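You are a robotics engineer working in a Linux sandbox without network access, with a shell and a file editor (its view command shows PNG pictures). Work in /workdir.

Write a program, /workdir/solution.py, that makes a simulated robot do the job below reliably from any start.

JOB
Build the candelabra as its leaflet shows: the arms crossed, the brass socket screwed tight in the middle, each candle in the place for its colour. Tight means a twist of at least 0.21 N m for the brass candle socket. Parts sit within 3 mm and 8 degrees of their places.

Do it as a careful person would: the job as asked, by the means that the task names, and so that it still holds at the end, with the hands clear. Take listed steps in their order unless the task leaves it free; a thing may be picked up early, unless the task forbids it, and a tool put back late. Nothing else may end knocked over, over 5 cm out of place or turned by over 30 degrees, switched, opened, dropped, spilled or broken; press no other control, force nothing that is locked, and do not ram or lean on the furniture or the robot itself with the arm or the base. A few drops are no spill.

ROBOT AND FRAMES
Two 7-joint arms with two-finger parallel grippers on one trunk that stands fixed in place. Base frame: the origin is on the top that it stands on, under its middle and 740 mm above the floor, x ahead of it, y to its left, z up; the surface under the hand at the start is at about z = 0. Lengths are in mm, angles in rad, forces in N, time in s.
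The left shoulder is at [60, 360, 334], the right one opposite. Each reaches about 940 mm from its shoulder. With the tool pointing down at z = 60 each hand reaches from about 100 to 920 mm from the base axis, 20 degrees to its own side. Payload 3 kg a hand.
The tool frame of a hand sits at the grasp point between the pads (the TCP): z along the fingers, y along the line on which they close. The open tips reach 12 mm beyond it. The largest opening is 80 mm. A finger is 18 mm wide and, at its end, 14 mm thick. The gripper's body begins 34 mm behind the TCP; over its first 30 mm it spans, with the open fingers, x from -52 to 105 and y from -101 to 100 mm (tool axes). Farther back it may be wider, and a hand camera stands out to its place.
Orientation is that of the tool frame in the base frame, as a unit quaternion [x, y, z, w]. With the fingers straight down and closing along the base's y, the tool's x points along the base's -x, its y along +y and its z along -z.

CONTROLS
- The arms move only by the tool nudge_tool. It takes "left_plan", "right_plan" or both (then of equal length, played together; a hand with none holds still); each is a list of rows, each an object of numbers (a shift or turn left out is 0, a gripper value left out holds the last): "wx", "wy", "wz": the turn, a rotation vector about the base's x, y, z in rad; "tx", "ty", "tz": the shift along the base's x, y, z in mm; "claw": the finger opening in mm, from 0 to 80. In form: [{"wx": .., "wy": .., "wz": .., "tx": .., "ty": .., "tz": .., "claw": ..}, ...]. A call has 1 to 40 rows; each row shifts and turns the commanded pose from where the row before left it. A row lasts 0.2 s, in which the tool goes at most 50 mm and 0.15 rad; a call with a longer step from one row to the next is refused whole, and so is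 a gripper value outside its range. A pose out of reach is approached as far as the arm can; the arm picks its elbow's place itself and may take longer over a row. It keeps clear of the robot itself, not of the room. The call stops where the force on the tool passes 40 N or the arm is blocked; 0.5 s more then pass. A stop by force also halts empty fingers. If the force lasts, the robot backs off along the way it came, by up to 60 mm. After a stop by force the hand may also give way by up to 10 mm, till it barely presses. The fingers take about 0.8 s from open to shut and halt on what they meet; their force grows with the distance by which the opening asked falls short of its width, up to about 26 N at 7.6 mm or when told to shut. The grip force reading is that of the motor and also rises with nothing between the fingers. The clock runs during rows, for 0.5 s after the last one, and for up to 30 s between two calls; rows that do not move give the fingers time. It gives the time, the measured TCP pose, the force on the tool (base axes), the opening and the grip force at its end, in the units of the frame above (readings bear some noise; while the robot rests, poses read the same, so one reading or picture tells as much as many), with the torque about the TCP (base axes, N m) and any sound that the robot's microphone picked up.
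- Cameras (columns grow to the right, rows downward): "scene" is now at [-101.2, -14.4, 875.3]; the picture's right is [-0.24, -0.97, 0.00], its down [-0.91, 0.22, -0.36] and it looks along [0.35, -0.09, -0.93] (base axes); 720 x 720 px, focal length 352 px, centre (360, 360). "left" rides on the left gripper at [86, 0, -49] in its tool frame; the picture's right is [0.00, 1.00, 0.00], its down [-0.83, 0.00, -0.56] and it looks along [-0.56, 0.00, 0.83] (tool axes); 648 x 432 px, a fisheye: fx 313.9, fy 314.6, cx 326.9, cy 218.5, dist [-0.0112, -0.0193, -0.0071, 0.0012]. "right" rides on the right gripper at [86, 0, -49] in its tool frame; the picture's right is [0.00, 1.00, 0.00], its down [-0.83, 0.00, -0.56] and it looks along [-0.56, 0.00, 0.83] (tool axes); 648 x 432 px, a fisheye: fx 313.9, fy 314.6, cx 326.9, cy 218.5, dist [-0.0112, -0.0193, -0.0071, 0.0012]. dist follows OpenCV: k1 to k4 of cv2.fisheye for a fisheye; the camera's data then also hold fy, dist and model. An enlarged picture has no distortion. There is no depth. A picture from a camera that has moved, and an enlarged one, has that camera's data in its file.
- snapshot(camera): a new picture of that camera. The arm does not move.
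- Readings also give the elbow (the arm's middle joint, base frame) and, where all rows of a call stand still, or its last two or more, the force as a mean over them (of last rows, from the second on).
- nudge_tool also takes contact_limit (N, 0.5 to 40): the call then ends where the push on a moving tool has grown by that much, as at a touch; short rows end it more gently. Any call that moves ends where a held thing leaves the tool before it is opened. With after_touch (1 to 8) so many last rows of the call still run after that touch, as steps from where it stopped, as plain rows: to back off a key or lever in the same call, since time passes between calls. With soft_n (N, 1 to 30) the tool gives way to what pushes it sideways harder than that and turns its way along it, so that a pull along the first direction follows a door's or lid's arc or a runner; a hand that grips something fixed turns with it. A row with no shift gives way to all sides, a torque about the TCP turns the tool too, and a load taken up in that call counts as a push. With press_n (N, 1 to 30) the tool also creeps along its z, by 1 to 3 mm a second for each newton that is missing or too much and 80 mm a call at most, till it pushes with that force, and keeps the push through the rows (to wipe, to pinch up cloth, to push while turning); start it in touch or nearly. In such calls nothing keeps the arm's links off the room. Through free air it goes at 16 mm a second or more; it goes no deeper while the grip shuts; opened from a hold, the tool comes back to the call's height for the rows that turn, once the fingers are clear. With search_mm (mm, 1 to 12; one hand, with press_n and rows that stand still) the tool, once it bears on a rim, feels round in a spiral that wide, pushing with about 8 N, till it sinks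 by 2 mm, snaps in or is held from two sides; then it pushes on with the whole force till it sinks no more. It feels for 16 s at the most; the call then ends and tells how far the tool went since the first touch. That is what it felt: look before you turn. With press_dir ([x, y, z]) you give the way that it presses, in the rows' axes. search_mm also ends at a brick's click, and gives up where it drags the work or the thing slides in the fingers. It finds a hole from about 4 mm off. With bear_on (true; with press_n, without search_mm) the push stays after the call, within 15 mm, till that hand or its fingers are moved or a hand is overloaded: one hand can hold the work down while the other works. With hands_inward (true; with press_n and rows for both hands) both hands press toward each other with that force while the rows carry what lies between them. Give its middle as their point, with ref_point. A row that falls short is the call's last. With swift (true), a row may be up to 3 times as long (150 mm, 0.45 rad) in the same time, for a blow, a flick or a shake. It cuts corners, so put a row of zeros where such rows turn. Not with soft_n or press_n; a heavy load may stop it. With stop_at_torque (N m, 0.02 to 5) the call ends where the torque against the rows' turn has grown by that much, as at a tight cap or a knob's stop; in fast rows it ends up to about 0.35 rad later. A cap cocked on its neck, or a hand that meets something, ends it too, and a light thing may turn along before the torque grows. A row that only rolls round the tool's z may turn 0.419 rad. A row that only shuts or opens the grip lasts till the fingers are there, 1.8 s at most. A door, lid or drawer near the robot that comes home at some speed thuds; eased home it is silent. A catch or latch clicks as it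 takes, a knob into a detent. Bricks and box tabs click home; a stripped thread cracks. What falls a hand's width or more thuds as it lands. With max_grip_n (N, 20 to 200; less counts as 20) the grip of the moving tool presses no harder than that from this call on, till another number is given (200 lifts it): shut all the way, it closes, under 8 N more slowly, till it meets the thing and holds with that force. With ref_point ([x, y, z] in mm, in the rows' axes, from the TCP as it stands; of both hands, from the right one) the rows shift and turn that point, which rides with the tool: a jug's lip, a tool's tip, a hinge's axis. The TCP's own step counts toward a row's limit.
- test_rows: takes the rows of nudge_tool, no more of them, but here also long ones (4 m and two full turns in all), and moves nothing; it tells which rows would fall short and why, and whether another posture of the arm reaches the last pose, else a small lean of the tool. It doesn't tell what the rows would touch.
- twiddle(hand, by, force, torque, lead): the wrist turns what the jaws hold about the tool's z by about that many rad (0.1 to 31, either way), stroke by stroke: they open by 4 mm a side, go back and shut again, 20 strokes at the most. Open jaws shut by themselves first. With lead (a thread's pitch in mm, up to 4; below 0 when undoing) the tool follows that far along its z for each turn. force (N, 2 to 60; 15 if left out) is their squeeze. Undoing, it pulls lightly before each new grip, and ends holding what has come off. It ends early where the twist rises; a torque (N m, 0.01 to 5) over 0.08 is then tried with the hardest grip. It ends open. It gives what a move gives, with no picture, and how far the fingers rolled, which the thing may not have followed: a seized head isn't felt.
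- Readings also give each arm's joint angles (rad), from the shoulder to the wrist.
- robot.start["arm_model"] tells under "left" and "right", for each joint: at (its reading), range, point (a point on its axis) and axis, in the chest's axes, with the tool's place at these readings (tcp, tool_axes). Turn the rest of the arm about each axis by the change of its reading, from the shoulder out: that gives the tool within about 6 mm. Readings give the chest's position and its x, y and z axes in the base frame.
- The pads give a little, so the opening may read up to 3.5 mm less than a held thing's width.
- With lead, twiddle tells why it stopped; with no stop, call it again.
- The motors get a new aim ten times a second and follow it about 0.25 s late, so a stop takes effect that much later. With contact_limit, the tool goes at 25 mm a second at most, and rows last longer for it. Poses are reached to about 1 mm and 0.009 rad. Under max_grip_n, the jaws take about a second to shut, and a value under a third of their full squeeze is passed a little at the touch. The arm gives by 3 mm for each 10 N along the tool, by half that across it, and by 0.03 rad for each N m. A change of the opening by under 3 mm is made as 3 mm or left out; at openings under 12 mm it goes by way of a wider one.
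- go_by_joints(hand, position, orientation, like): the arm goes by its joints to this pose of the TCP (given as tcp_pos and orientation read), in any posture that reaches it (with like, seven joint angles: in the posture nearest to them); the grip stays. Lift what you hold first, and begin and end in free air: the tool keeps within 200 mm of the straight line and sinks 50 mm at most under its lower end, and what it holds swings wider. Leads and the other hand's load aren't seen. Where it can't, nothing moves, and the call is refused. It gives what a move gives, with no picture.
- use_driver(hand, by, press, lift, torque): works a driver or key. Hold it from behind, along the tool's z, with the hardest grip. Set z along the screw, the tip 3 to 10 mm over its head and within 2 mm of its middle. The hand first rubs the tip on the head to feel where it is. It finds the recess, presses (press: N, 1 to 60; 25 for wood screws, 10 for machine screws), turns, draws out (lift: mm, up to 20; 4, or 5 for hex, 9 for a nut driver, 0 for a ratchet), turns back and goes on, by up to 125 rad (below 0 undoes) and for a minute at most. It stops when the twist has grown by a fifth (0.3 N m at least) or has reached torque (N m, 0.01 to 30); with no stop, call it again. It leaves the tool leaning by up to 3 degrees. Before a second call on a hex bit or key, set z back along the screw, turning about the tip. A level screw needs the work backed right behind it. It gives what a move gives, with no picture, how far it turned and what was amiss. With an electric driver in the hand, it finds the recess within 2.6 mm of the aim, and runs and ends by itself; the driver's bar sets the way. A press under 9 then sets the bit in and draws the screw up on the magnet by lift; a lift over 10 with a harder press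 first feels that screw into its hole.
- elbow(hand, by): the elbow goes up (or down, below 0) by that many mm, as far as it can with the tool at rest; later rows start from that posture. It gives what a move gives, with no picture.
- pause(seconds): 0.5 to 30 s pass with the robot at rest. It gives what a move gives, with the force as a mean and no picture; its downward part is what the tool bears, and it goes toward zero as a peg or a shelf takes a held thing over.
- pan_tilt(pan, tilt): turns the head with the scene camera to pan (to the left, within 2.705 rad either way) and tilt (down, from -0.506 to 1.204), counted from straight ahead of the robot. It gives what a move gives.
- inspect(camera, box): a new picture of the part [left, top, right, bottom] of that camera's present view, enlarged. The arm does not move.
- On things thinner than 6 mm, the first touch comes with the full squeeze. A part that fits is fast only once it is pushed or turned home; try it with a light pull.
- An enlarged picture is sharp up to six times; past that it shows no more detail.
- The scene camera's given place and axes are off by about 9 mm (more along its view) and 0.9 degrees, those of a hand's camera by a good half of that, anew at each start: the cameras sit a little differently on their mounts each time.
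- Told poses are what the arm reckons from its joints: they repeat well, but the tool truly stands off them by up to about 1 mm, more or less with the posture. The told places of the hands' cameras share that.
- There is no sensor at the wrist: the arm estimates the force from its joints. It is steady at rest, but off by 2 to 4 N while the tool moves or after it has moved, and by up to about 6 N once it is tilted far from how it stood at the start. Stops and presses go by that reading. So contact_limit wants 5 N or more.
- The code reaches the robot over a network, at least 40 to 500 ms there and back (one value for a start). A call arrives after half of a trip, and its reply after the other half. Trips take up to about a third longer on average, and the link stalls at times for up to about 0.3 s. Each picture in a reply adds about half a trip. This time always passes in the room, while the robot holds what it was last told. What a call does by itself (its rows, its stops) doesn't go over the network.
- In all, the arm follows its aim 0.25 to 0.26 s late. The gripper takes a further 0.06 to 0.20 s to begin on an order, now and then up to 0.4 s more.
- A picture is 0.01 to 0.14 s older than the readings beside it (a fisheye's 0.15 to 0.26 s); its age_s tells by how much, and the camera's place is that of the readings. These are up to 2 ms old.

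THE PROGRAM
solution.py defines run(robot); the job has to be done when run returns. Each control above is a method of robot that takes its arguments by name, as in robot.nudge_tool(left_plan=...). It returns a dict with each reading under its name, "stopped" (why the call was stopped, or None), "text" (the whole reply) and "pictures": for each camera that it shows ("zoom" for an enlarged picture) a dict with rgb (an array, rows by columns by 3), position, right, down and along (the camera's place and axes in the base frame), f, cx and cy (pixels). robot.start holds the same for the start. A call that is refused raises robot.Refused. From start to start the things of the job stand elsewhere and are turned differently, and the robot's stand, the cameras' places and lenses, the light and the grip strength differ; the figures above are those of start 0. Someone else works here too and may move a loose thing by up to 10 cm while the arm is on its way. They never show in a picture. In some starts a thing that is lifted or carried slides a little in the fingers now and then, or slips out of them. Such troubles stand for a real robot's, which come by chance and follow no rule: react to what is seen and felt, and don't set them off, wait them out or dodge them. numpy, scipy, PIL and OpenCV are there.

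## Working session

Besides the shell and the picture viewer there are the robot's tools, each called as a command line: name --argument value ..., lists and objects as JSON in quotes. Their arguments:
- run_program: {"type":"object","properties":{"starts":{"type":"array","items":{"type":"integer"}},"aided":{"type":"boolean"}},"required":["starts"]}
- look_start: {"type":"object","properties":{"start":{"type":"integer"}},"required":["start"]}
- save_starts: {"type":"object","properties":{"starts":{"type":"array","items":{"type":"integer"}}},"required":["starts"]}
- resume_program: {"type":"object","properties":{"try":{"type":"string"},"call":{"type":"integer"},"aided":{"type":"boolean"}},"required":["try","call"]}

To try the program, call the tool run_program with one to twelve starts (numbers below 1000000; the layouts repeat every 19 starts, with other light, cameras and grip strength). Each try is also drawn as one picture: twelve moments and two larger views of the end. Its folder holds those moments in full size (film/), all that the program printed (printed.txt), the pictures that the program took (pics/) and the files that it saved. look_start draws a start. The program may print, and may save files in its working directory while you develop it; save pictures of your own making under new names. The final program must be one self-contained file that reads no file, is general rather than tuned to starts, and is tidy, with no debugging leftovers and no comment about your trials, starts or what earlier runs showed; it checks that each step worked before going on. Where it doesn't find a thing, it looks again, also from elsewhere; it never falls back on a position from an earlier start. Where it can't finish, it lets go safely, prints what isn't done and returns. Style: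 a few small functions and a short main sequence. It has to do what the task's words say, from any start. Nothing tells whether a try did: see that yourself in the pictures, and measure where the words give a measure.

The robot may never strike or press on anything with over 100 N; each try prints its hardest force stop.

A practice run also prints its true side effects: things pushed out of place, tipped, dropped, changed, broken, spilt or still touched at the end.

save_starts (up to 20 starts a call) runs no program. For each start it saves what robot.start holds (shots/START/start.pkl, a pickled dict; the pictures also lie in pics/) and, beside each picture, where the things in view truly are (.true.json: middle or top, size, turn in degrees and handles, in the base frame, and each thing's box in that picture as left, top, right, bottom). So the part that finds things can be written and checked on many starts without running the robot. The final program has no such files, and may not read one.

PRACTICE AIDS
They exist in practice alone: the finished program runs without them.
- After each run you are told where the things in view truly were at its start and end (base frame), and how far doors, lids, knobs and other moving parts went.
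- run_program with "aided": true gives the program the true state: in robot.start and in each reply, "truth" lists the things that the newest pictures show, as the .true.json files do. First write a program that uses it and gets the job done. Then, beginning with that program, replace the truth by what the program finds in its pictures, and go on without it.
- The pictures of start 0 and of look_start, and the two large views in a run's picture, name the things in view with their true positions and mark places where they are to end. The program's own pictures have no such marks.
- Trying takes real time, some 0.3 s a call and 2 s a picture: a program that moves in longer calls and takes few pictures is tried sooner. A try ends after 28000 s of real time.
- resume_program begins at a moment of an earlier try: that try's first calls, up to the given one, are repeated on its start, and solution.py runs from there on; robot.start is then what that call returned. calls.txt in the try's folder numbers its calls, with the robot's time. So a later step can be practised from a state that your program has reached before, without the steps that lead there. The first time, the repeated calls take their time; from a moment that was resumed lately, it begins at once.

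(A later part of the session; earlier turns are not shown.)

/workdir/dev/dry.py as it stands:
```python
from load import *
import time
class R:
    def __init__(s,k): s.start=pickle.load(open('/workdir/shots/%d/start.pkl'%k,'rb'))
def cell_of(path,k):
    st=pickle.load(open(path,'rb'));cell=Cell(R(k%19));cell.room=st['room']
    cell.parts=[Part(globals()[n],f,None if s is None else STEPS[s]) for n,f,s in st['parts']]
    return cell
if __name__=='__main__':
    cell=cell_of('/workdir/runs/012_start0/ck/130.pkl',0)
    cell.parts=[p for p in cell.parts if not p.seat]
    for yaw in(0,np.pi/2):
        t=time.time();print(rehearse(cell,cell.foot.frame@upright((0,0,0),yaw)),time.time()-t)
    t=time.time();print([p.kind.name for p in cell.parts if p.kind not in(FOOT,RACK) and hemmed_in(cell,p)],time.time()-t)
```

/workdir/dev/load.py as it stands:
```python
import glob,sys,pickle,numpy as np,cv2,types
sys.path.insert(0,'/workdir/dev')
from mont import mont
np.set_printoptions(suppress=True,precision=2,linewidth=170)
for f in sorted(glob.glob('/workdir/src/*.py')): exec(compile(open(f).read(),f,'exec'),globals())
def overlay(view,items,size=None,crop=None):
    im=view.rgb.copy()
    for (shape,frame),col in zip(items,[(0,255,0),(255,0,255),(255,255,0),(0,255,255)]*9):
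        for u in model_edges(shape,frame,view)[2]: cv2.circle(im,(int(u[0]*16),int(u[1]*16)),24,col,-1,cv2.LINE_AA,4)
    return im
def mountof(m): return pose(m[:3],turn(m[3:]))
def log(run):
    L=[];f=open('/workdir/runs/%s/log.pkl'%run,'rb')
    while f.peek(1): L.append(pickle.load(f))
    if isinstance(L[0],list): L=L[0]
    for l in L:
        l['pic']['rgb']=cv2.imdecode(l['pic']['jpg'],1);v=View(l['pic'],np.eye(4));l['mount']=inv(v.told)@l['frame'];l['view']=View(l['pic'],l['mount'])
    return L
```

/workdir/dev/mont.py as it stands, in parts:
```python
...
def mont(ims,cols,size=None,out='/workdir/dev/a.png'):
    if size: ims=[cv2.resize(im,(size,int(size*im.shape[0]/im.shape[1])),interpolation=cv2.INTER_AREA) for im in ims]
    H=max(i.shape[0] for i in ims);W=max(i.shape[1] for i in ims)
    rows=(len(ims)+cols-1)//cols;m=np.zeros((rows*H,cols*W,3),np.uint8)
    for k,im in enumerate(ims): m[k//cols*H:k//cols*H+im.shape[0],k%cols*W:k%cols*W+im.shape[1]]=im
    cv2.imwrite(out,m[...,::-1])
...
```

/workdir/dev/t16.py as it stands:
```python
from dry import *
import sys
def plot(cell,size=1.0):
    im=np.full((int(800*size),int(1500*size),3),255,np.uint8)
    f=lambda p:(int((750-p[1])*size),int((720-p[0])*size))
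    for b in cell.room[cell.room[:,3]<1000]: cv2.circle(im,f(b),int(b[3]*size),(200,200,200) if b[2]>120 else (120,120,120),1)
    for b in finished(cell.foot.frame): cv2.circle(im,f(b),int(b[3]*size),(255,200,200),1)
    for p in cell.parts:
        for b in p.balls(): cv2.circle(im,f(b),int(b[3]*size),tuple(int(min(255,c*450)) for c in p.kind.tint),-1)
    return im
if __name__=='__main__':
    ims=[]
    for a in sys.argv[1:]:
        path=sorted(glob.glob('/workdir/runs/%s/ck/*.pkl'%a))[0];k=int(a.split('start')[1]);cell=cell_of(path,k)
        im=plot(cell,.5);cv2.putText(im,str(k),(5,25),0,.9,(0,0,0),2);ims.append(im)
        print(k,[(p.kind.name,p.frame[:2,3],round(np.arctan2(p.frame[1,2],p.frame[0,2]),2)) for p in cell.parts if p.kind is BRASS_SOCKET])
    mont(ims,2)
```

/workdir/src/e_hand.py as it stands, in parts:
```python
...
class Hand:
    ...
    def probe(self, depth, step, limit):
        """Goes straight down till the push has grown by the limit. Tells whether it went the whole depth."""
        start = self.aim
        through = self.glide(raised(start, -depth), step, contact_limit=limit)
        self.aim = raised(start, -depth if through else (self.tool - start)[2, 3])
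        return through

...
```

```bash
cd /workdir; dev/w 017_start4 416 560 190 | grep  "stop_at\|stroke\|sighted\|orient\|PRINT\|locate" | cut -c1-175; echo; dev/w 017_start1 390 460 190 | grep  "stop_at\|stroke\|sighted\|orient\|PRINT\|locate" | cut -c1-175; grep -h "torque grew" runs/017_start1/log.txt | head -1 | cut -c170-500
```

```text
 416 521.3| fit orient_arm SHORT_ARM pic 416 [546.22 -76.44 98.93] yaw -3.122 lean 0.000 moved [0.39 0.37 0.03] seen 0.52
 429 544.4| fit locate BRASS_SOCKET pic 429 [545.97 -78.26 127.] yaw 1.592 lean 0.000 moved [0.61 -1.87 -0.43] seen 0.73
 435 559.0| nudge r stop_at_torque=0.18 by=[0 0 -0.57 0 0 -2.88] -> [545.5, -76.5, 154.6] F [-5.3, 3.4, 9.9] T [-0.02, 0.17, -0.09] gap 29.6 31.2 
 435 559.0| stroke True twist -0.25 yaw 2.097
 440 568.8| nudge r stop_at_torque=0.18 by=[0 0 -0.57 0 0 -2.88] -> [545.8, -77.9, 154.9] F [0.9, 2.7, -0.9] T [-0.11, 0.0, 0.07] gap 29.2 31.1 STOPPED stopped in row 4 (right
 440 568.8| stroke False twist 0.23 yaw -1.490
 445 581.2| nudge r stop_at_torque=0.18 by=[0 0 -0.57 0 0 -2.88] -> [544.6, -76.7, 154.7] F [-0.4, 0.9, 1.5] T [0.09, -0.07, 0.08] gap 29.9 30.8 STOPPED stopped in row 26 (rig
 445 581.2| stroke False twist 0.13 yaw 2.987
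 448 584.0| fit sighted BRASS_SOCKET pic 448 [546.02 -78.05 126.51] yaw 1.592 lean 0.002 moved [0.19 -1.24 3.61] seen 0.75
 452 588.8| fit sighted BRASS_SOCKET pic 452 [546.14 -78.04 126.2] yaw 1.592 lean 0.002 moved [0.31 -1.23 3.3] seen 0.75
 456 593.8| fit sighted BRASS_SOCKET pic 456 [545.91 -77.8 126.53] yaw 1.592 lean 0.001 moved [0.08 -0.99 3.63] seen 0.73
 456 593.8| PRINT Setback: the brass socket is not in its place
 464 602.6| fit orient_arm LONG_ARM pic 464 [546.14 -77.9 63.61] yaw 1.677 lean 0.000 moved [-0.7 0.72 -0.29] seen 0.58
 465 602.6| fit orient_arm SHORT_ARM pic 465 [546.59 -78.23 98.92] yaw -3.121 lean 0.000 moved [-0.25 0.39 0.02] seen 0.47
 473 610.4| fit locate BRASS_SOCKET pic 473 [546.28 -78.16 126.19] yaw 1.592 lean 0.000 moved [-0.7 1.9 -0.81] seen 0.68
 479 620.4| nudge r stop_at_torque=0.18 by=[0 0 -0.57 0 0 -2.88] -> [545.9, -77.7, 154.9] F [1.1, 1.2, 0.7] T [0.09, 0.09, 0.17] gap 28.6 30.6 STOPPED stopped in row 9 (right 
 479 620.4| stroke False twist 0.12 yaw -1.667
 484 630.3| nudge r stop_at_torque=0.18 by=[0 0 -0.57 0 0 -2.88] -> [545.1, -77.8, 154.9] F [0.2, 1.5, 0.8] T [0.11, -0.01, 0.11] gap 28.6 30.5 STOPPED stopped in row 15 (righ
 484 630.3| stroke False twist 0.17 yaw -2.159
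 487 633.1| fit sighted BRASS_SOCKET pic 487 [546.29 -78. 125.89] yaw 1.592 lean 0.001 moved [-0.54 0.61 2.99] seen 0.75
 491 636.3| fit sighted BRASS_SOCKET pic 491 [546.38 -78.17 125.93] yaw 1.592 lean 0.002 moved [-0.46 0.45 3.03] seen 0.75
 495 641.1| fit sighted BRASS_SOCKET pic 495 [546.03 -77.88 125.96] yaw 1.592 lean 0.002 moved [-0.8 0.74 3.06] seen 0.76
 495 641.1| PRINT Setback: the brass socket is not in its place
 503 650.0| fit orient_arm LONG_ARM pic 503 [546.19 -77.87 63.65] yaw 1.677 lean 0.000 moved [0.23 -0.13 -0.25] seen 0.54
 504 650.0| fit orient_arm SHORT_ARM pic 504 [546.64 -78.04 98.81] yaw -3.122 lean 0.000 moved [0.67 -0.3 -0.09] seen 0.47
 517 671.2| fit locate BRASS_SOCKET pic 517 [546.4 -76.17 126.09] yaw 1.592 lean 0.000 moved [1. 1.12 -0.1] seen 0.73
 523 678.9| nudge l stop_at_torque=0.18 by=[0 0 -0.57 0 0 -2.88] -> [545.9, -76.4, 155.6] F [-1.2, -0.2, -0.2] T [0.07, -0.29, 0.37] gap 29.2 30.4 STOPPED stopped in row 3 (le
 523 678.9| stroke False twist 0.28 yaw 1.915
 528 691.5| nudge l stop_at_torque=0.18 by=[0 0 -0.57 0 0 -2.88] -> [545.5, -75.9, 153.9] F [-6.8, 0.5, 8.0] T [0.31, -0.23, -0.06] gap 28.6 31.4 
 528 691.5| stroke True twist -0.22 yaw -0.778
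 533 709.3| nudge l stop_at_torque=0.18 by=[0 0 -0.57 0 0 -2.88] -> [546.2, -76.3, 154.6] F [-4.7, 3.2, 7.0] T [0.22, -0.27, 0.04] gap 29.6 30.5 
 533 709.3| stroke True twist -0.03 yaw -0.777
 538 720.2| nudge l stop_at_torque=0.18 by=[0 0 -0.57 0 0 -2.88] -> [546.4, -76.2, 155.5] F [-2.3, -2.1, 0.6] T [0.13, -0.26, 0.13] gap 29.2 30.7 STOPPED stopped in row 7 (lef
 538 720.2| stroke False twist 0.03 yaw 1.670
 543 735.1| nudge l stop_at_torque=0.18 by=[0 0 -0.57 0 0 -2.88] -> [546.4, -76.7, 154.6] F [-1.4, 1.2, 0.4] T [-0.05, -0.37, 0.15] gap 28.6 30.8 STOPPED stopped in row 33 (le
 543 735.1| stroke False twist 0.05 yaw -0.479
 546 737.9| fit sighted BRASS_SOCKET pic 546 [547.04 -76.79 124.14] yaw 1.592 lean 0.001 moved [1.07 0.95 1.24] seen 0.70
 550 745.6| fit orient_arm LONG_ARM pic 550 [546.41 -76.75 63.85] yaw 1.675 lean 0.000 moved [0.44 0.99 -0.05] seen 0.46
 551 745.6| fit orient_arm SHORT_ARM pic 551 [546.7 -76.8 98.8] yaw -3.125 lean 0.000 moved [0.73 0.94 -0.1] seen 0.48

 390 455.9| fit sighted BRASS_SOCKET pic 390 [361.7 158.97 127.8] yaw 0.014 lean 0.003 moved [-0.1 0.28 -0.1] seen 0.75
 402 471.9| fit locate BRASS_SOCKET pic 402 [360.96 159.22 127.68] yaw 0.014 lean 0.000 moved [-0.83 0.53 -0.22] seen 0.70
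 408 485.1| nudge r stop_at_torque=0.3 by=[0 0 -0.57 0 0 -2.88] -> [361.6, 159.3, 154.8] F [0.3, -2.7, 10.0] T [-0.07, 0.47, -0.08] gap 29.2 29.3 
 408 485.1| stroke True twist -0.08 yaw 2.358
 413 501.0| nudge r stop_at_torque=0.3 by=[0 0 -0.57 0 0 -2.88] -> [361.5, 159.5, 154.8] F [-0.7, -1.0, 6.6] T [-0.2, 0.23, 0.04] gap 29.8 28.9 
 413 501.0| stroke True twist 0.10 yaw 2.362
 418 519.0| nudge r stop_at_torque=0.3 by=[0 0 -0.57 0 0 -2.88] -> [361.7, 159.2, 154.7] F [0.0, -0.8, 6.0] T [-0.29, 0.15, -0.15] gap 28.3 29.0 
 418 519.0| stroke True twist -0.04 yaw 2.368
 423 534.8| nudge r stop_at_torque=0.3 by=[0 0 -0.57 0 0 -2.88] -> [361.7, 159.5, 155.0] F [-1.1, -1.9, 6.9] T [-0.04, 0.18, 0.02] gap 29.6 29.2 
 423 534.8| stroke True twist 0.06 yaw 2.368
 428 552.0| nudge r stop_at_torque=0.3 by=[0 0 -0.57 0 0 -2.88] -> [361.6, 159.6, 154.9] F [-2.5, 0.9, 7.0] T [-0.14, 0.23, 0.02] gap 29.0 28.4 
 428 552.0| stroke True twist 0.17 yaw 2.373
 433 571.9| nudge r stop_at_torque=0.3 by=[0 0 -0.57 0 0 -2.88] -> [361.7, 159.8, 155.5] F [-0.6, 2.0, 7.3] T [-0.23, 0.27, 0.01] gap 29.4 28.5 
 433 571.9| stroke True twist 0.13 yaw 2.375
 438 587.7| nudge r stop_at_torque=0.3 by=[0 0 -0.57 0 0 -2.88] -> [361.6, 159.7, 155.5] F [1.3, 1.5, 7.0] T [-0.17, 0.3, -0.06] gap 29.6 29.1 
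 438 587.7| stroke True twist 0.00 yaw 2.381
 443 604.0| nudge r stop_at_torque=0.3 by=[0 0 -0.57 0 0 -2.88] -> [361.7, 159.8, 155.8] F [-0.5, 2.4, 5.7] T [-0.34, 0.17, -0.08] gap 28.8 28.8 
 443 604.0| stroke True twist -0.11 yaw 2.384
 448 619.8| nudge r stop_at_torque=0.3 by=[0 0 -0.57 0 0 -2.88] -> [361.6, 159.7, 155.9] F [1.4, 2.2, 0.5] T [-0.02, 0.22, -0.26] gap 29.8 28.7 STOPPED stopped in row 31 (righ
 448 619.8| stroke False twist -0.21 yaw 2.879
 453 628.3| nudge r stop_at_torque=0.3 by=[0 0 -0.57 0 0 -2.88] -> [361.1, 161.5, 154.6] F [0.0, 2.4, -0.6] T [-0.18, 0.14, -0.22] gap 28.3 29.4 STOPPED stopped in row 4 (righ
 453 628.3| stroke False twist -0.17 yaw -1.244
 456 630.8| fit sighted BRASS_SOCKET pic 456 [361.2 159.55 122.45] yaw 0.014 lean 0.002 moved [-0.6 0.86 -0.45] seen 0.69
 460 633.0| fit orient_arm LONG_ARM pic 460 [361.66 159.95 63.54] yaw -0.041 lean 0.000 moved [-0.14 1.26 -0.36] seen 0.55
 STOPPED stopped in row 31 (right hand): the torque grew by the amount asked; the commanded pose is now the measured one 
```

```bash
cd /workdir; dev/v 017_start1 560 665 200 | grep -v "go_by\|blob\|tint\|candles_in" | sed 's/contact_limit/cl/; s/rows=[0-9]* //; s/ -\?0\. -\?0\. -\?0\.\]/]/; s/stopped in row/row/' | cut -c1-165
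```

```text
 560 746.1| nudge l by=[0 0 0 0 0 0] claw=58.0 -> [364.9, 91.4, 122.0] F [-0.8, 0.0, 4.4] gap 57.5 0.0 
 561 747.9| nudge l by=[0. 0. 46.] -> [364.2, 91.6, 168.2] F [-0.9, -0.5, 0.8] gap 57.5 0.0 
 562 747.9| fit sighted PAN pic 562 [364.31 91.52 107.77] yaw 1.599 lean 0.002 moved [0.39 -0.01 -0.13] seen 0.73
 562 747.9| FILL 11 silver socket
 566 747.9| TAKE left silver socket cost 0.7 at [339.35 -97.45] -> [461.91 155.44 75.9]
 567 749.9| nudge l by=[0 0 0 0 0 0] claw=43.5 -> [364.3, 91.6, 168.2] F [-0.9, -0.4, 0.8] gap 43.7 0.1 
 570 753.6| fit locate SILVER_SOCKET pic 570 [340.84 -98.27 -0.18] yaw 0.000 lean 0.000 moved [1.49 -0.81 -0.18] seen 0.68
 571 754.8| nudge l by=[1.49 -0.81 -28.18] -> [341.3, -98.6, 50.9] F [-1.6, 0.1, 1.7] gap 43.7 0.0 
 572 756.3| nudge l cl=10 by=[0. 0. -22.] -> [340.6, -97.5, 28.8] F [-2.9, 0.5, 3.1] gap 43.7 0.1 
 573 757.5| nudge l by=[0 0 0 0 0 0] claw=0.0 -> [340.7, -98.7, 29.1] F [-2.9, 1.6, 2.9] gap 26.9 29.2 
 574 759.0| nudge l by=[0. 0. 45.] -> [340.4, -98.1, 73.3] F [0.7, 1.8, 2.6] gap 0.0 22.4 STOPPED row 4 (left hand): the held thing left the tool; the commanded pose
 574 759.0| PRINT Setback: the silver socket slipped out of the fingers
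 574 759.0| RECOVER 
 575 759.8| nudge l by=[0. 0. 5.7] -> [340.3, -97.9, 79.3] F [-0.4, 0.8, 3.9] gap 0.0 22.7 
 579 763.8| fit track_foot peg pic 579 [362.18 159.66 -0.74] yaw -0.000 lean 0.000 moved [0.19 0.16 -0.74] seen 0.37
 583 767.2| fit orient_arm LONG_ARM pic 583 [362.06 159.5 63.65] yaw -0.041 lean 0.000 moved [-0.12 -0.16 -0.25] seen 0.46
 584 767.2| fit orient_arm SHORT_ARM pic 584 [361.83 159.54 98.7] yaw 1.597 lean 0.000 moved [-0.35 -0.12 -0.2] seen 0.46
 584 767.2| FILL 11 silver socket
 592 772.5| TAKE left silver socket cost 1.2 at [265.48 -254.15] -> [462.1 155.58 75.9]
 593 775.1| nudge l by=[0 0 0 0 0 0] claw=43.5 -> [355.0, 221.4, 369.0] F [-0.3, 1.9, 3.6] gap 43.3 0.1 
 596 778.7| fit locate SILVER_SOCKET pic 596 [266.51 -255.14 -0.26] yaw 0.000 lean 0.000 moved [1.03 -0.99 -0.26] seen 0.69
 597 780.2| nudge l by=[1.03 -0.99 -28.26] -> [266.6, -255.3, 50.9] F [-3.0, -0.6, 2.6] gap 43.3 0.0 
 598 781.8| nudge l cl=10 by=[0. 0. -22.] -> [266.8, -255.0, 28.6] F [-1.1, 1.2, 3.0] gap 43.3 0.0 
 599 782.9| nudge l by=[0 0 0 0 0 0] claw=0.0 -> [266.8, -254.9, 28.3] F [-1.1, 1.1, 3.1] gap 27.3 28.9 
 600 784.3| nudge l by=[0. 0. 45.] -> [266.5, -254.6, 73.3] F [0.2, 0.0, 0.0] gap 27.3 29.1 
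 603 788.3| fit measure_peg peg pic 603 [462.11 156.02 72.77] yaw -0.041 lean 0.000 moved [0.01 0.45 -0.13] seen 0.58
 604 790.1| nudge l by=[0.38 0.5 -47.44] -> [462.2, 155.8, 145.3] F [-2.4, 1.8, 2.9] gap 27.3 28.4 
 605 790.1| fit measure_hold SILVER_SOCKET pic 605 [462.1 155.55 116.77] yaw -0.560 lean 0.003 moved [0.56 0.56 0.22] seen 0.72
 606 790.1| refine measure_peg peg [462.02 156.07 72.74] yaw -0.041 lean 0.000 moved [-0.09 0.05 -0.03] seen 0.53
 607 791.5| nudge l by=[-0.75 -0.59 -21.38] -> [461.1, 155.3, 123.4] F [-0.9, 0.1, 4.3] gap 27.3 29.2 
 608 793.6| nudge l cl=7 by=[0. 0. -19.5] -> [461.8, 155.4, 105.3] F [-1.6, 0.2, 0.4] gap 27.3 29.1 
 609 794.6| nudge l by=[0 0 0 0 0 0] claw=39.5 -> [461.8, 155.4, 105.3] F [-1.5, 0.3, 1.0] gap 39.3 0.1 
 610 796.1| nudge l by=[0. 0. 43.] -> [461.9, 155.4, 147.6] F [-1.8, 0.5, 1.0] gap 39.3 0.1 
 611 796.1| fit sighted SILVER_SOCKET pic 611 [461.9 155.48 75.53] yaw -0.041 lean 0.001 moved [-0.11 -0.6 -0.37] seen 0.67
 611 796.1| FILL 12 silver socket
 618 802.1| TAKE right silver socket cost 3.2 at [144.12 -117.63] -> [262.18 164.23 75.9]
 619 803.3| nudge r by=[0 0 0 0 0 0] claw=43.5 -> [371.3, -794.7, 584.3] F [-0.1, 3.2, 2.8] gap 44.1 0.1 
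 623 810.7| fit locate SILVER_SOCKET pic 623 [145.03 -118.24 0.15] yaw -0.000 lean 0.000 moved [0.9 -0.61 0.15] seen 0.78
 624 811.9| nudge r by=[0.9 -0.61 -27.85] -> [145.2, -117.8, 51.1] F [2.3, 2.9, -1.8] gap 44.1 0.1 
 625 813.4| nudge r cl=10 by=[0. 0. -22.] -> [145.2, -117.8, 28.8] F [1.8, 1.1, -0.9] gap 44.1 0.1 
 626 814.5| nudge r by=[0 0 0 0 0 0] claw=0.0 -> [145.2, -117.9, 28.9] F [1.4, 0.9, -0.6] gap 27.1 28.5 
 627 815.9| nudge r by=[0. 0. 45.] -> [145.7, -118.5, 73.8] F [0.7, 1.8, -0.6] gap 27.1 29.5 
 629 822.1| nudge r by=[117.15 282.48 168.75 0.97 0.52 -3.03] -> [263.4, 165.1, 244.0] F [2.8, 2.7, -0.7] gap 27.1 29.1 
 632 825.2| fit measure_peg peg pic 632 [261.22 164.88 73.31] yaw -0.041 lean 0.000 moved [-0.96 0.65 0.41] seen 0.62
 633 827.0| nudge r by=[-1.15 0.31 -47.25] -> [261.2, 164.4, 145.9] F [1.2, 0.5, -1.2] gap 27.1 28.9 
 634 827.0| fit measure_hold SILVER_SOCKET pic 634 [260.41 165.19 117.14] yaw 3.103 lean 0.008 moved [-1.14 0.23 -0.04] seen 0.80
 635 827.0| refine measure_peg peg [261.27 164.84 73.03] yaw -0.041 lean 0.001 moved [0.05 -0.04 -0.28] seen 0.44
 636 828.4| nudge r by=[1.32 -0.2 -20.83] -> [263.2, 164.2, 124.9] F [1.0, 1.3, -0.1] gap 27.1 28.9 
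 637 830.2| nudge r cl=7 by=[0. 0. -19.5] -> [262.5, 164.1, 116.6] F [0.8, 0.0, 0.6] gap 27.1 29.2 STOPPED row 6 (right hand): contact 
 638 832.0| nudge r by=[0. 0. 76.3] -> [263.0, 164.6, 193.1] F [1.0, 2.0, -0.6] gap 27.1 29.1 
 640 833.3| fit measure_peg peg pic 640 [261.09 164.83 73.57] yaw -0.041 lean 0.000 moved [-0.17 -0.02 0.67] seen 0.60
 641 835.1| nudge r by=[0.74 -0.64 -47.21] -> [264.2, 164.1, 145.7] F [1.8, 1.1, -0.1] gap 27.1 29.2 
 642 835.1| fit measure_hold SILVER_SOCKET pic 642 [263.24 164.84 116.95] yaw 3.104 lean 0.003 moved [0.01 -0. -0.01] seen 0.77
 643 835.1| refine measure_peg peg [261.19 164.96 73.2] yaw -0.041 lean 0.001 moved [0.1 0.13 -0.37] seen 0.42
 644 836.6| nudge r by=[-0.85 0.74 -20.69] -> [262.9, 164.5, 125.5] F [1.5, 2.2, -1.2] gap 27.1 28.7 
 645 838.2| nudge r cl=7 by=[0. 0. -19.5] -> [262.8, 164.5, 117.2] F [1.4, 2.2, 1.0] gap 27.1 28.7 STOPPED row 5 (right hand): contact 
 646 840.0| nudge r by=[0. 0. 75.7] -> [262.8, 164.2, 192.9] F [1.5, 2.4, -1.5] gap 27.1 28.5 
 648 841.3| fit measure_peg peg pic 648 [261.34 164.98 73.43] yaw -0.041 lean 0.000 moved [0.17 0.03 0.53] seen 0.61
 649 843.1| nudge r by=[1.17 -0.68 -47.21] -> [264.1, 164.5, 145.5] F [0.3, 0.0, -0.8] gap 27.1 29.0 
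 650 843.1| fit measure_hold SILVER_SOCKET pic 650 [263.34 165.14 116.72] yaw 3.104 lean 0.003 moved [0.02 0.01 -0.01] seen 0.79
 651 843.1| refine measure_peg peg [261.42 165.04 73.04] yaw -0.041 lean 0.001 moved [0.08 0.06 -0.39] seen 0.45
 652 844.5| nudge r by=[-0.95 0.76 -20.85] -> [263.3, 165.2, 125.2] F [1.8, 2.6, 0.6] gap 27.1 28.8 
 653 846.2| nudge r cl=7 by=[0. 0. -19.5] -> [263.7, 165.7, 117.6] F [1.3, 1.2, -1.0] gap 27.1 28.5 STOPPED row 6 (right hand): contact 
 654 848.0| nudge r by=[0. 0. 75.3] -> [263.1, 165.0, 192.9] F [0.9, 1.1, -1.3] gap 27.1 29.5 
 656 849.4| fit measure_peg peg pic 656 [260.87 164.93 73.35] yaw -0.041 lean 0.000 moved [-0.54 -0.1 0.45] seen 0.63
 657 851.1| nudge r by=[0.23 -0.9 -47.2] -> [263.1, 163.6, 146.2] F [0.2, 1.2, -0.4] gap 27.1 29.1 
 658 851.1| fit measure_hold SILVER_SOCKET pic 658 [262.33 164.61 117.53] yaw 3.104 lean 0.003 moved [-0.01 -0.01 0.] seen 0.76
 659 851.1| refine measure_peg peg [260.79 164.97 73.54] yaw -0.041 lean 0.000 moved [-0.08 0.04 0.19] seen 0.49
 660 852.5| nudge r by=[-0.85 0.84 -20.36] -> [262.9, 165.0, 125.9] F [1.3, 3.0, -1.1] gap 27.1 29.2 
 661 854.3| nudge r cl=7 by=[0. 0. -19.5] -> [262.6, 164.6, 117.2] F [1.8, 3.2, 1.4] gap 27.1 28.9 STOPPED row 6 (right hand): contact 
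 662 856.0| nudge r by=[0. 0. 75.7] -> [262.5, 164.5, 192.9] F [1.5, 2.4, -2.0] gap 27.1 28.8 
 662 856.0| PRINT Setback: the silver socket would not go on
 662 856.0| RECOVER 
```

```bash
cd /workdir; cat > dev/w <<'EOF'
#!/bin/bash
# w run from to [width] : very compact log
awk -v a=${2:-0} -v b=${3:-99999} '$1+0>=a && $1+0<=b' /workdir/runs/$1/log.txt | grep -v "blob\|tint\|candles_in" | sed 's/ T \[[^]]*\]//; s/  */ /g; s/\[ /[/g; s/ \]/]/g; s/position=//; s/contact_limit/cl/; s/rows=[0-9]* //; s/ -\?0\. -\?0\. -\?0\.\]/]/; s/by=\[0 0 0 0 0 0\] //; s/stopped in row/row/; s/^ \?\([0-9]*\) [0-9.]*|/\1/; s/nudge //; s/ yaw -\?0.000//; s/ lean 0.000//; s/ pic [0-9]*//; s/,//g; s/go_by_joints/go/; s/ (left hand)//; s/ (right hand)//' | cut -c1-${4:-170}
EOF
dev/w 017_start4 612 635; dev/w 017_start4 243 258
```

```text
612 TAKE right drip pan cost 4.0 at [395.93 -445.24] -> [556.79 -175.8 72.9]
613 r claw=62.0 -> [370.6 -794.9 584.8] F [0.1 -1.1 -1.5] gap 61.5 0.1 
614 go_by r [395.93 -445.24 64.0] -> [395.4 -445.1 63.7] F [-1.8 1.1 -0.4] gap 61.5 0.1 q [-0.26 0.12 0. 2.88 -0.03 0.14 -0.49] 
616 fit locate PAN [396.07 -445.04 0.08] moved [0.14 0.2 0.08] seen 0.73
617 r by=[0.14 0.2 -27.92] -> [396.1 -445.3 36.2] F [-1.3 0.8 -1.1] gap 61.5 0.0 
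618 r cl=10 by=[0. 0. -22.] -> [396.2 -445.2 14.1] F [-1.1 0.9 0.0] gap 61.5 0.1 
619 r claw=0.0 -> [396.2 -445.2 14.4] F [-1.3 1.2 0.4] gap 43.9 30.8 
620 r by=[0. 0. 45.] -> [395.7 -445.7 58.9] F [-0.4 1.2 -1.0] gap 43.9 30.7 
621 go_by r [556.79 -175.8 357.9] -> [556.6 -176.1 358.1] F [0.3 1.7 -0.9] gap 43.9 31.1 q [-0.83 -0.18 1.13 2.09 0.18 1.14 -1.46] 
622 go_by r [556.79 -175.8 177.9] -> [557.0 -176.0 177.6] F [0.6 1.9 -0.6] gap 43.9 30.4 q [0.28 0.17 0.07 2.29 -0.02 0.68 -1.31] 
624 fit measure_peg peg [557.23 -177.6 64.07] yaw 1.675 moved [0.44 -1.8 0.17] seen 0.58
625 r by=[0.62 -1.7 -46.68] -> [557.1 -177.5 131.2] F [-0.5 -1.1 -1.1] gap 12.9 0.1 STOPPED row 5: the held thing left the tool; the commanded pose is now the measured on
625 PRINT Setback: the drip pan slipped out of the fingers
625 RECOVER 
626 r by=[0. 0. 46.7] -> [556.6 -177.4 178.3] F [-0.4 0.1 -3.0] gap 0.0 24.9 
628 go_by r [502.78 -100.02 369.25] -> [502.7 -100.7 369.5] F [0.3 0.5 -0.6] gap 0.0 24.4 q [0.43 0.09 0.1 1.81 -0.01 1.58 0.01] 
630 fit track_foot peg [546.7 -78.71 -1.06] yaw 1.591 moved [0.35 -2.36 -1.06] seen 0.37
632 go_by r [546.7 -78.71 206.9] -> [546.5 -79.4 207.5] F [-0.1 0.4 -1.2] gap 0.0 24.3 q [0.46 0.2 0.07 2.15 -0.02 0.79 -0.79] 
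634 fit orient_arm LONG_ARM [547. -78.31 63.75] yaw 1.556 moved [0.31 0.41 -0.15] seen 0.20
244 fit locate SHORT_ARM [320.51 297.44 -0.07] yaw 1.729 moved [0.73 -0.74 -0.07] seen 0.54
245 r by=[0.73 -0.74 -28.07] -> [321.0 297.7 36.2] F [0.4 1.3 -1.6] gap 43.9 0.0 
246 r cl=10 by=[0. 0. -22.] -> [320.7 297.5 13.8] F [1.8 0.5 -1.6] gap 43.9 0.1 
247 r claw=0.0 -> [320.6 297.5 13.9] F [1.9 0.3 -2.0] gap 26.9 30.7 
248 r by=[0. 0. 45.] -> [320.4 297.5 58.8] F [0.0 0.4 -1.7] gap 26.9 31.2 
249 go right {'position': [321.45 297.33 109.08]} REFUSED it found no way there; nothing moved
250 r by=[0.94 -0.11 50.16] -> [321.5 297.0 108.5] F [0.2 1.1 -3.1] gap 26.9 31.5 
251 go_by r [546.06 -76.77 223.0] -> [546.1 -77.2 223.6] F [-1.2 0.0 -2.1] gap 26.9 31.5 q [0.49 0.18 0.04 2.14 -0.01 0.83 0.01] 
253 fit measure_peg FOOT [546.31 -78.33 -0.28] yaw -3.118 lean 0.001 moved [0.25 -1.56 -0.28] seen 0.59
254 r by=[0.3 -1.66 -47.03] -> [546.3 -78.1 176.0] F [2.5 1.4 -1.6] gap 26.9 31.3 
255 fit measure_hold SHORT_ARM [547.55 -78.52 156.74] yaw 0.010 lean 0.007 moved [1.64 -0.41 -5.11] seen 0.29
255 PRINT Setback: the short arm does not sit well in the fingers
255 RECOVER 
256 r by=[0. 0. 47.03] -> [546.6 -78.7 223.4] F [-0.3 0.9 -2.0] gap 26.9 31.1 
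258 go_by r [502.49 -100.42 369.25] -> [502.1 -100.0 369.4] F [1.0 -1.0 -2.3] gap 26.9 30.8 q [0.48 0.09 0.06 1.81 -0. 1.59 0.01] 
```

```bash
cd /workdir; dev/w 017_start7 231 240 250; dev/w 017_start7 286 298 250; echo; dev/w 017_start12 320 332 250; echo; dev/w 017_start14 413 421 250; dev/w 017_start14 583 598 250
```

```text
231 l by=[0. 0. 49.25] -> [390.8 -178.5 65.7] F [-0.3 -1.8 -0.3] gap 58.1 0.1 
231 SET_ASIDE brass socket [351.04 376.22 15.] yaw 3.003 lean 1.571
235 TAKE left brass socket cost 6.5 at [351.04 376.22] -> [310. 340. 0.]
236 l claw=46.0 -> [390.9 -178.7 66.7] F [0.9 -1.6 -0.6] gap 46.2 0.0 
237 go_by l [390.98 -178.83 177.01] -> [390.9 -178.7 176.7] F [0.9 -1.1 0.4] gap 46.2 0.1 q [0.17 0.59 0.82 1.96 0.12 0.69 -1.56] 
238 go_by l [539.63 132.08 194.56] -> [539.5 132.1 194.3] F [-0.2 -0.9 0.7] gap 46.2 0.0 q [-1.03 0.55 1.39 2.44 1.31 0.32 -2.23] 
239 go left {'position': [321.73 382.06 121.8]} REFUSED it found no way there; nothing moved
240 l by=[-217.89 249.98 -72.75 0.11 0.48 1.01] -> [345.0 376.2 126.0] F [0.8 -1.1 1.0] gap 46.2 0.0 left hand out of reach approached as far as the arm can: row 14 (row 14: the arm would meet the robot's body; short by 25.0 mm and 0.087 rad)
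240 PRINT Setback: the left arm did not get through
240 RECOVER 
286 fit orient_stem peg [363.87 103.19 0.1] yaw 0.477 moved [-0.71 0.32 0.1] seen 0.73
286 rehearse [363.87 103.19 0.] yaw 0.477 1.39
286 rehearse [363.87 103.19 0.] yaw 2.047 1.73
286 SET_ASIDE brass socket [349.77 375.43 15.] yaw 3.002 lean 1.571
287 go_by r [612.26 -360.0 357.48] -> [613.5 -359.6 356.9] F [0.6 0.8 -0.7] gap 39.8 0.1 q [0.16 0. -0.15 2. -0. 1.15 0.01] 
288 go_by r [370.72 -794.5 584.69] -> [371.4 -793.9 584.5] F [0.0 1.0 1.4] gap 39.8 0.1 q [-0.93 -0.5 -0.02 2.35 -0.02 0.3 0.01] 
292 TAKE left brass socket cost 8.6 at [349.77 375.43] -> [310. 340. 0.]
293 go_by l [413.94 673.44 197.18] -> [414.2 672.9 196.6] F [0.7 0.1 1.2] gap 46.2 0.1 q [-1.34 -0.07 0.71 2.63 1.25 0.23 -1.48] 
294 go_by l [320.46 381.29 71.8] -> [320.3 381.6 71.6] F [0.9 -0.4 -0.2] gap 46.2 0.1 q [-1.83 0.3 1.55 2.92 2.45 0.2 -2.84] 
296 fit locate BRASS_SOCKET [351.11 375.47 14.19] yaw 3.000 lean 1.571 moved [1.34 0.04 -0.81] seen 0.57
297 l by=[1.36 0.12 -28.81] -> [322.1 380.8 43.4] F [-0.1 -1.1 1.0] gap 46.2 0.1 
298 l cl=10 by=[0. 0. -22.] -> [321.7 381.5 23.9] F [1.6 0.3 0.8] gap 46.2 0.0 STOPPED row 5: contact 
298 PRINT Setback: the fingers met something beside the brass socket
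298 RECOVER 

320 fit orient_stem peg [229.47 -44.17 0.13] yaw -0.621 moved [0.48 -0.44 0.13] seen 0.71
320 rehearse [229.47 -44.17 0.] yaw -0.621 2.55
320 rehearse [229.47 -44.17 0.] yaw 0.949 2.23
320 SET_ASIDE brass socket [370. 400. 15.] yaw 3.142 lean 1.571
321 go_by r [547.24 -322.43 360.77] -> [547.7 -322.7 360.3] F [1.6 -0.2 0.3] gap 44.0 0.1 q [-0.09 -0.41 0.17 2.59 0.09 0.46 -0.47] 
322 go_by r [370.72 -794.5 584.69] -> [370.0 -794.8 585.3] F [3.7 1.2 1.1] gap 44.0 0.0 q [-0.93 -0.5 -0.02 2.35 -0.02 0.31 0.02] 
326 TAKE left brass socket cost 7.8 at [370. 400.] -> [450. 400. 0.]
327 l claw=46.0 -> [370.7 794.6 584.7] F [3.0 -0.7 -0.1] gap 46.1 0.1 
328 go_by l [340.16 401.74 71.8] -> [339.7 401.3 71.7] F [1.3 1.4 -1.7] gap 46.1 0.0 q [-0.71 -0.02 0.57 2.95 2.32 0.4 -2.35] 
330 fit locate BRASS_SOCKET [370.15 399.47 14.57] yaw 3.140 lean 1.571 moved [0.15 -0.53 -0.43] seen 0.54
331 l by=[0.15 -0.49 -28.43] -> [340.1 401.4 43.1] F [-2.7 1.3 -1.2] gap 46.1 0.0 
332 l cl=10 by=[0. 0. -22.] -> [340.6 401.9 23.5] F [-2.0 1.9 1.5] gap 46.0 0.1 STOPPED row 5: contact 
332 PRINT Setback: the fingers met something beside the brass socket
332 RECOVER 

413 fit orient_stem peg [373.04 -103.82 -0.03] yaw -0.191 moved [0.53 0.14 -0.03] seen 0.76
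413 rehearse [373.04 -103.82 0.] yaw -0.191 1.40
413 rehearse [373.04 -103.82 0.] yaw 1.380 1.51
413 SET_ASIDE short arm [36.01 144.03 0.] yaw 0.519
417 TAKE left short arm cost 6.5 at [36.01 144.03] -> [530. 340. 0.]
418 go_by l [612.26 360.0 357.48] -> [612.1 359.4 357.7] F [-0.5 1.5 -0.9] gap 44.1 0.0 q [0.09 -0. -0.09 2. -0. 1.15 0.] 
419 go_by l [498.84 97.93 168.18] -> [499.2 98.2 168.0] F [0.9 0.7 -3.1] gap 44.1 0.0 q [0.18 0.13 0.41 2.45 -1.32 0.56 0.72] 
420 go left {'position': [36.54 144.54 65.65]} REFUSED it found no way there; nothing moved
421 l by=[-462.3 46.62 -102.53 0.06 0.57 -1.43] -> [51.5 129.7 65.3] F [-1.3 0.0 -0.7] gap 44.1 0.1 left hand out of reach approached as far as the arm can: row 21 (row 21: the arm would meet the robot's body; short by 21.0 mm and 0.07 rad)
421 PRINT Setback: the left arm did not get through
421 RECOVER 
583 r by=[0. 0. 49.55] -> [351.3 -380.5 66.2] F [-1.9 0.8 0.1] gap 57.7 0.1 
583 SET_ASIDE brass socket [384.09 335.63 15.] yaw 1.333 lean 1.571
584 go_by r [370.72 -794.5 584.69] -> [370.7 -794.9 584.9] F [-0.4 2.0 -1.9] gap 57.7 0.0 q [-0.93 -0.5 -0.02 2.35 -0.01 0.3 0.] 
588 TAKE left brass socket cost 8.3 at [384.09 335.63] -> [550. 240. 0.]
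589 l claw=46.0 -> [370.3 794.2 584.6] F [0.4 2.6 -2.3] gap 45.8 0.1 
590 go_by l [368.96 649.82 94.57] -> [369.3 649.5 94.5] F [-1.7 0.4 -1.0] gap 45.8 0.0 q [-1.52 0.21 0.71 2.62 -0.45 0.43 -0.82] 
591 go_by l [362.96 481.0 43.27] -> [362.6 480.3 43.6] F [-2.0 -0.5 -1.4] gap 45.8 0.1 q [-1.79 0.54 1.05 2.76 -0.62 0.47 -1.26] 
592 go left {'position': [389.42 365.04 121.8]} REFUSED it found no way there; nothing moved
593 l by=[26.47 -115.96 78.54 -0.21 -0.49 -0.62] -> [389.6 365.1 122.0] F [-1.3 0.3 -0.7] gap 45.8 0.1 
594 go_by l [389.42 365.04 71.8] -> [389.7 364.6 71.4] F [-0.6 -1.1 -0.3] gap 45.8 0.1 q [-1.92 0.97 1.15 2.81 -1.11 0.47 -1.56] 
596 fit locate BRASS_SOCKET [385.45 334.93 14.41] yaw 1.329 lean 1.571 moved [1.36 -0.7 -0.59] seen 0.52
597 l by=[1.49 -0.72 -28.59] -> [390.8 364.2 42.8] F [-1.4 0.5 -0.4] gap 45.8 0.1 
598 l cl=10 by=[0. 0. -22.] -> [390.4 364.3 23.7] F [-1.4 0.5 -0.3] gap 45.8 0.1 STOPPED row 5: contact 
598 PRINT Setback: the fingers met something beside the brass socket
598 RECOVER 
```

```bash
cd /workdir; for k in 1 3 4 7 12 14; do grep -B1 "REFUSED" runs/017_start$k/log.txt | grep -v "^--" | sed 's/ F \[[^]]*\]//; s/ T \[[^]]*\]//; s/  */ /g; s/.*|//; s/by=\[[^]]*\]//; s/position=\[[^]]*\]//; s/REFUSED.*//; s/go_by_joints//; s/{.position.: /=> /' | paste - - | cut -c1-200; done
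```

```text
 go_by l  -> [402.4, 519.7, 334.2] gap 26.9 29.1 q [-0.5 -0.58 -0.36 2.84 -1.89 -0.28 0.36] 	  left => [360.87, 159.57, 223.0]} 
 nudge l rows=4  -> [354.3, 332.1, 62.2] gap 32.3 29.3 	  left => [361.68, 158.73, 227.0]} 
 go_by l  -> [45.1, 709.3, 146.7] gap 26.7 28.6 q [-0.29 0.23 -1.57 2.62 -2.23 -0.38 0.77] 	  left => [444.21, 576.62, 172.14]} 
 go_by r  -> [403.9, 71.7, 358.1] gap 37.8 0.0 q [ 0.75 0. 0.15 2. -0. 1.15 0. ] 	  right => [277.16, 296.85, 64.0]} 
 nudge r rows=4  -> [276.7, 296.4, 59.2] gap 22.7 28.5 	  right => [276.59, 296.25, 108.91]} 
 nudge r rows=4  -> [145.7, -118.5, 73.8] gap 27.1 29.5 	  right => [262.18, 164.23, 242.9]} 
 go_by l  -> [482.9, 460.4, 218.4] gap 28.8 21.7 q [ 0.74 0.03 -0.71 2.41 2.38 -0.38 -1.07] 	  left => [512.5, 163.12, 142.1]} 
 go_by l  -> [403.2, 81.9, 129.3] gap 42.5 0.1 q [ 0.68 0.08 0.13 2.74 -2.44 0.82 -0.25] 	  left => [214.78, -297.63, 78.91]} 
 nudge r rows=4  -> [320.4, 297.5, 58.8] gap 26.9 31.2 	  right => [321.45, 297.33, 109.08]} 
 nudge r rows=4  -> [243.6, 329.5, 62.3] gap 26.9 34.0 	  right => [243.24, 329.12, 172.34]} 
 go_by l  -> [403.1, -72.3, 357.7] gap 61.9 0.2 q [ 0.76 -0. 0.14 2. 0. 1.15 0. ] 	  left => [201.22, -336.25, 66.65]} 
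 nudge l rows=4  -> [202.2, -337.3, 61.6] gap 44.2 33.9 	  left => [202.63, -337.41, 111.24]} 
 go_by l  -> [539.5, 132.1, 194.3] gap 46.2 0.0 q [-1.03 0.55 1.39 2.44 1.31 0.32 -2.23] 	  left => [321.73, 382.06, 121.8]} 
 go_by l  -> [270.6, 205.2, 112.0] gap 29.5 31.9 q [ 2.46 0.73 -1.63 2.81 -2.3 -0.34 0.51] 	  left => [424.13, -5.0, 122.15]} 
 go_by l  -> [463.7, 71.5, 111.5] gap 41.5 0.2 q [ 0.42 0.38 0.25 2.15 -0.3 0.99 -0.68] 	  left => [204.18, -319.45, 78.91]} 
 go_by l  -> [499.2, 98.2, 168.0] gap 44.1 0.0 q [ 0.18 0.13 0.41 2.45 -1.32 0.56 0.72] 	  left => [36.54, 144.54, 65.65]} 
 go_by l  -> [362.6, 480.3, 43.6] gap 45.8 0.1 q [-1.79 0.54 1.05 2.76 -0.62 0.47 -1.26] 	  left => [389.42, 365.04, 121.8]} 
 go_by l  -> [364.8, 480.1, 43.6] gap 45.8 0.1 q [-1.78 0.55 1.05 2.75 -0.62 0.47 -1.26] 	  left => [390.58, 364.45, 121.8]} 
 nudge l rows=4  -> [391.4, 364.3, 71.6] gap 45.8 0.1 	  left => [391.37, 364.3, 121.68]} 
```

```bash
cd /workdir/dev; cat > t17.py <<'EOF'
from dry import *
from t16 import plot
ims=[]
for a in sys.argv[1:]:
    path=sorted(glob.glob('/workdir/runs/%s/ck/*.pkl'%a),key=lambda p:int(p.split('/')[-1][:-4]))[0];k=int(a.split('start')[1]);cell=cell_of(path,k)
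    im=plot(cell,.55);cv2.putText(im,str(k),(5,25),0,.9,(0,0,0),2);ims.append(im)
mont(ims,2)
EOF
python t17.py 017_start3 017_start7 017_start8 017_start12 017_start14 017_start1; cat mont.py
```

```text
import sys,pickle,cv2,numpy as np
def mont(ims,cols,size=None,out='/workdir/dev/a.png'):
    if size: ims=[cv2.resize(im,(size,int(size*im.shape[0]/im.shape[1])),interpolation=cv2.INTER_AREA) for im in ims]
    H=max(i.shape[0] for i in ims);W=max(i.shape[1] for i in ims)
    rows=(len(ims)+cols-1)//cols;m=np.zeros((rows*H,cols*W,3),np.uint8)
    for k,im in enumerate(ims): m[k//cols*H:k//cols*H+im.shape[0],k%cols*W:k%cols*W+im.shape[1]]=im
    cv2.imwrite(out,m[...,::-1])
if __name__=='__main__':
    L=pickle.load(open(sys.argv[1]+'/log.pkl','rb'))
    mont([l['pic']['rgb'] for l in L if l['tag'] in sys.argv[4:]],int(sys.argv[2]),int(sys.argv[3]))Traceback (most recent call last):
  File "/workdir/dev/t17.py", line 5, in <module>
    path=sorted(glob.glob('/workdir/runs/%s/ck/*.pkl'%a),key=lambda p:int(p.split('/')[-1][:-4]))[0];k=int(a.split('start')[1]);cell=cell_of(path,k)
                                                                                                                                     ~~~~~~~^^^^^^^^
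  File "/workdir/dev/dry.py", line 6, in cell_of
    st=pickle.load(open(path,'rb'));cell=Cell(R(k%19));cell.room=st['room']
                                         ~~~~^^^^^^^^^
  File "/workdir/src/g_cell.py", line 14, in __init__
    self.troubles = (Setback, robot.Refused)
                              ^^^^^^^^^^^^^
AttributeError: 'R' object has no attribute 'Refused'
```

View /workdir/dev/a.png

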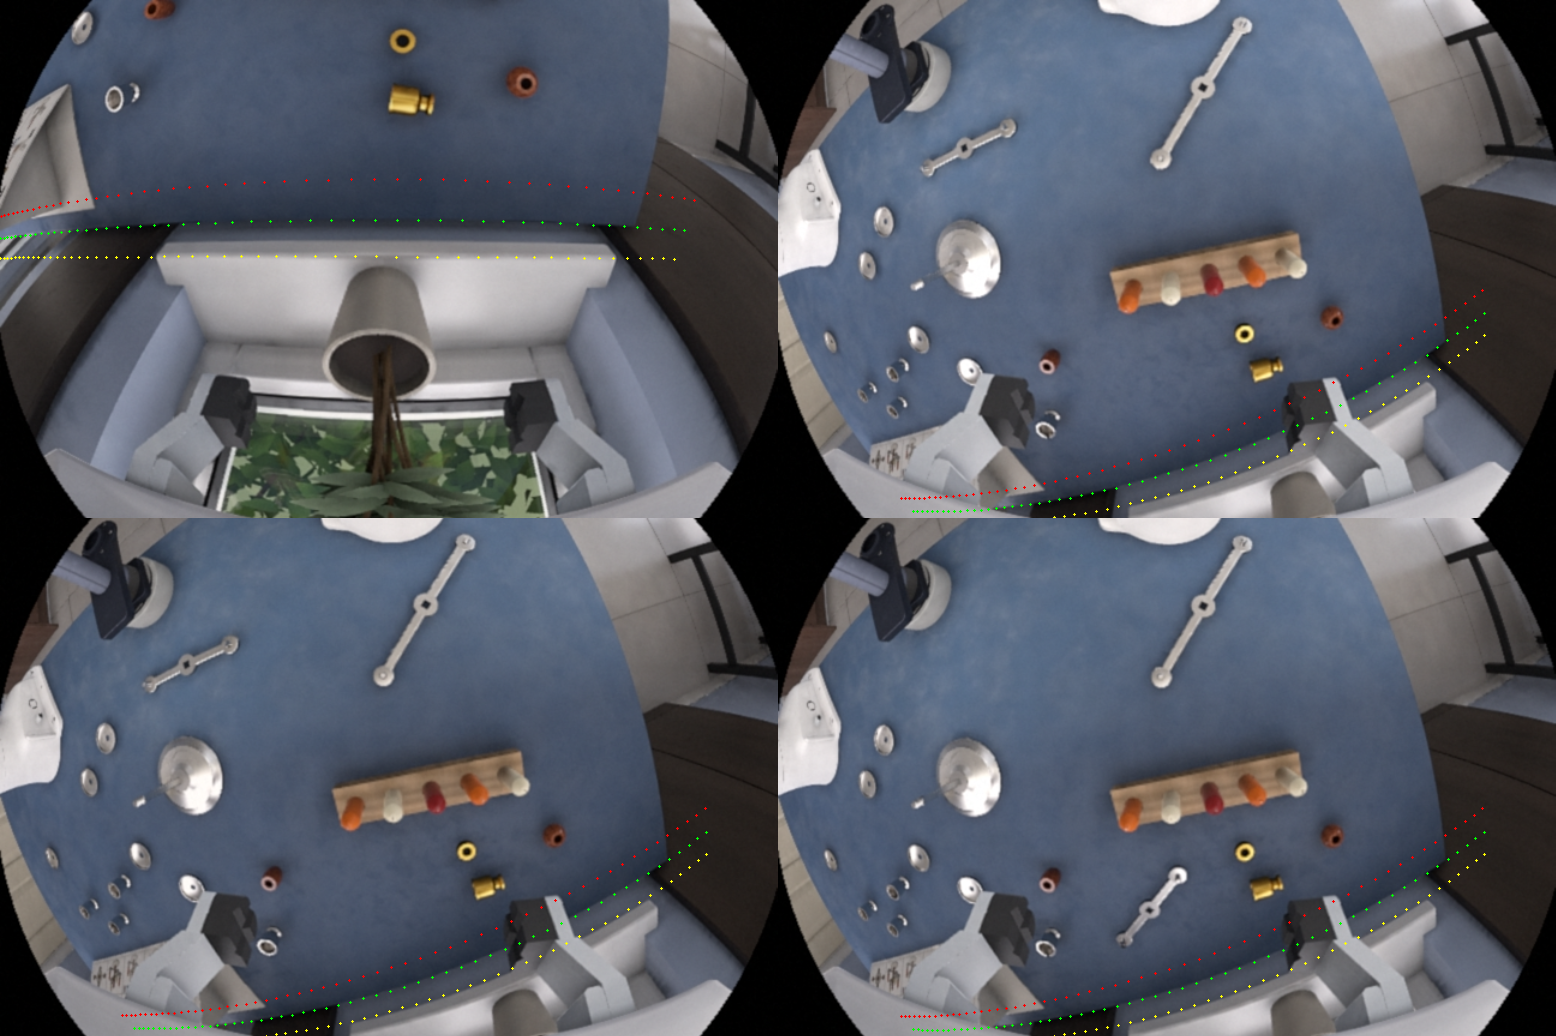

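```bash
cd /workdir/dev; sed -i 's/^class R:/class R:\n    Refused=Exception/' dry.py; python t17.py 017_start3 017_start7 017_start8 017_start12 017_start14 017_start1
```

```text
(no output)
```

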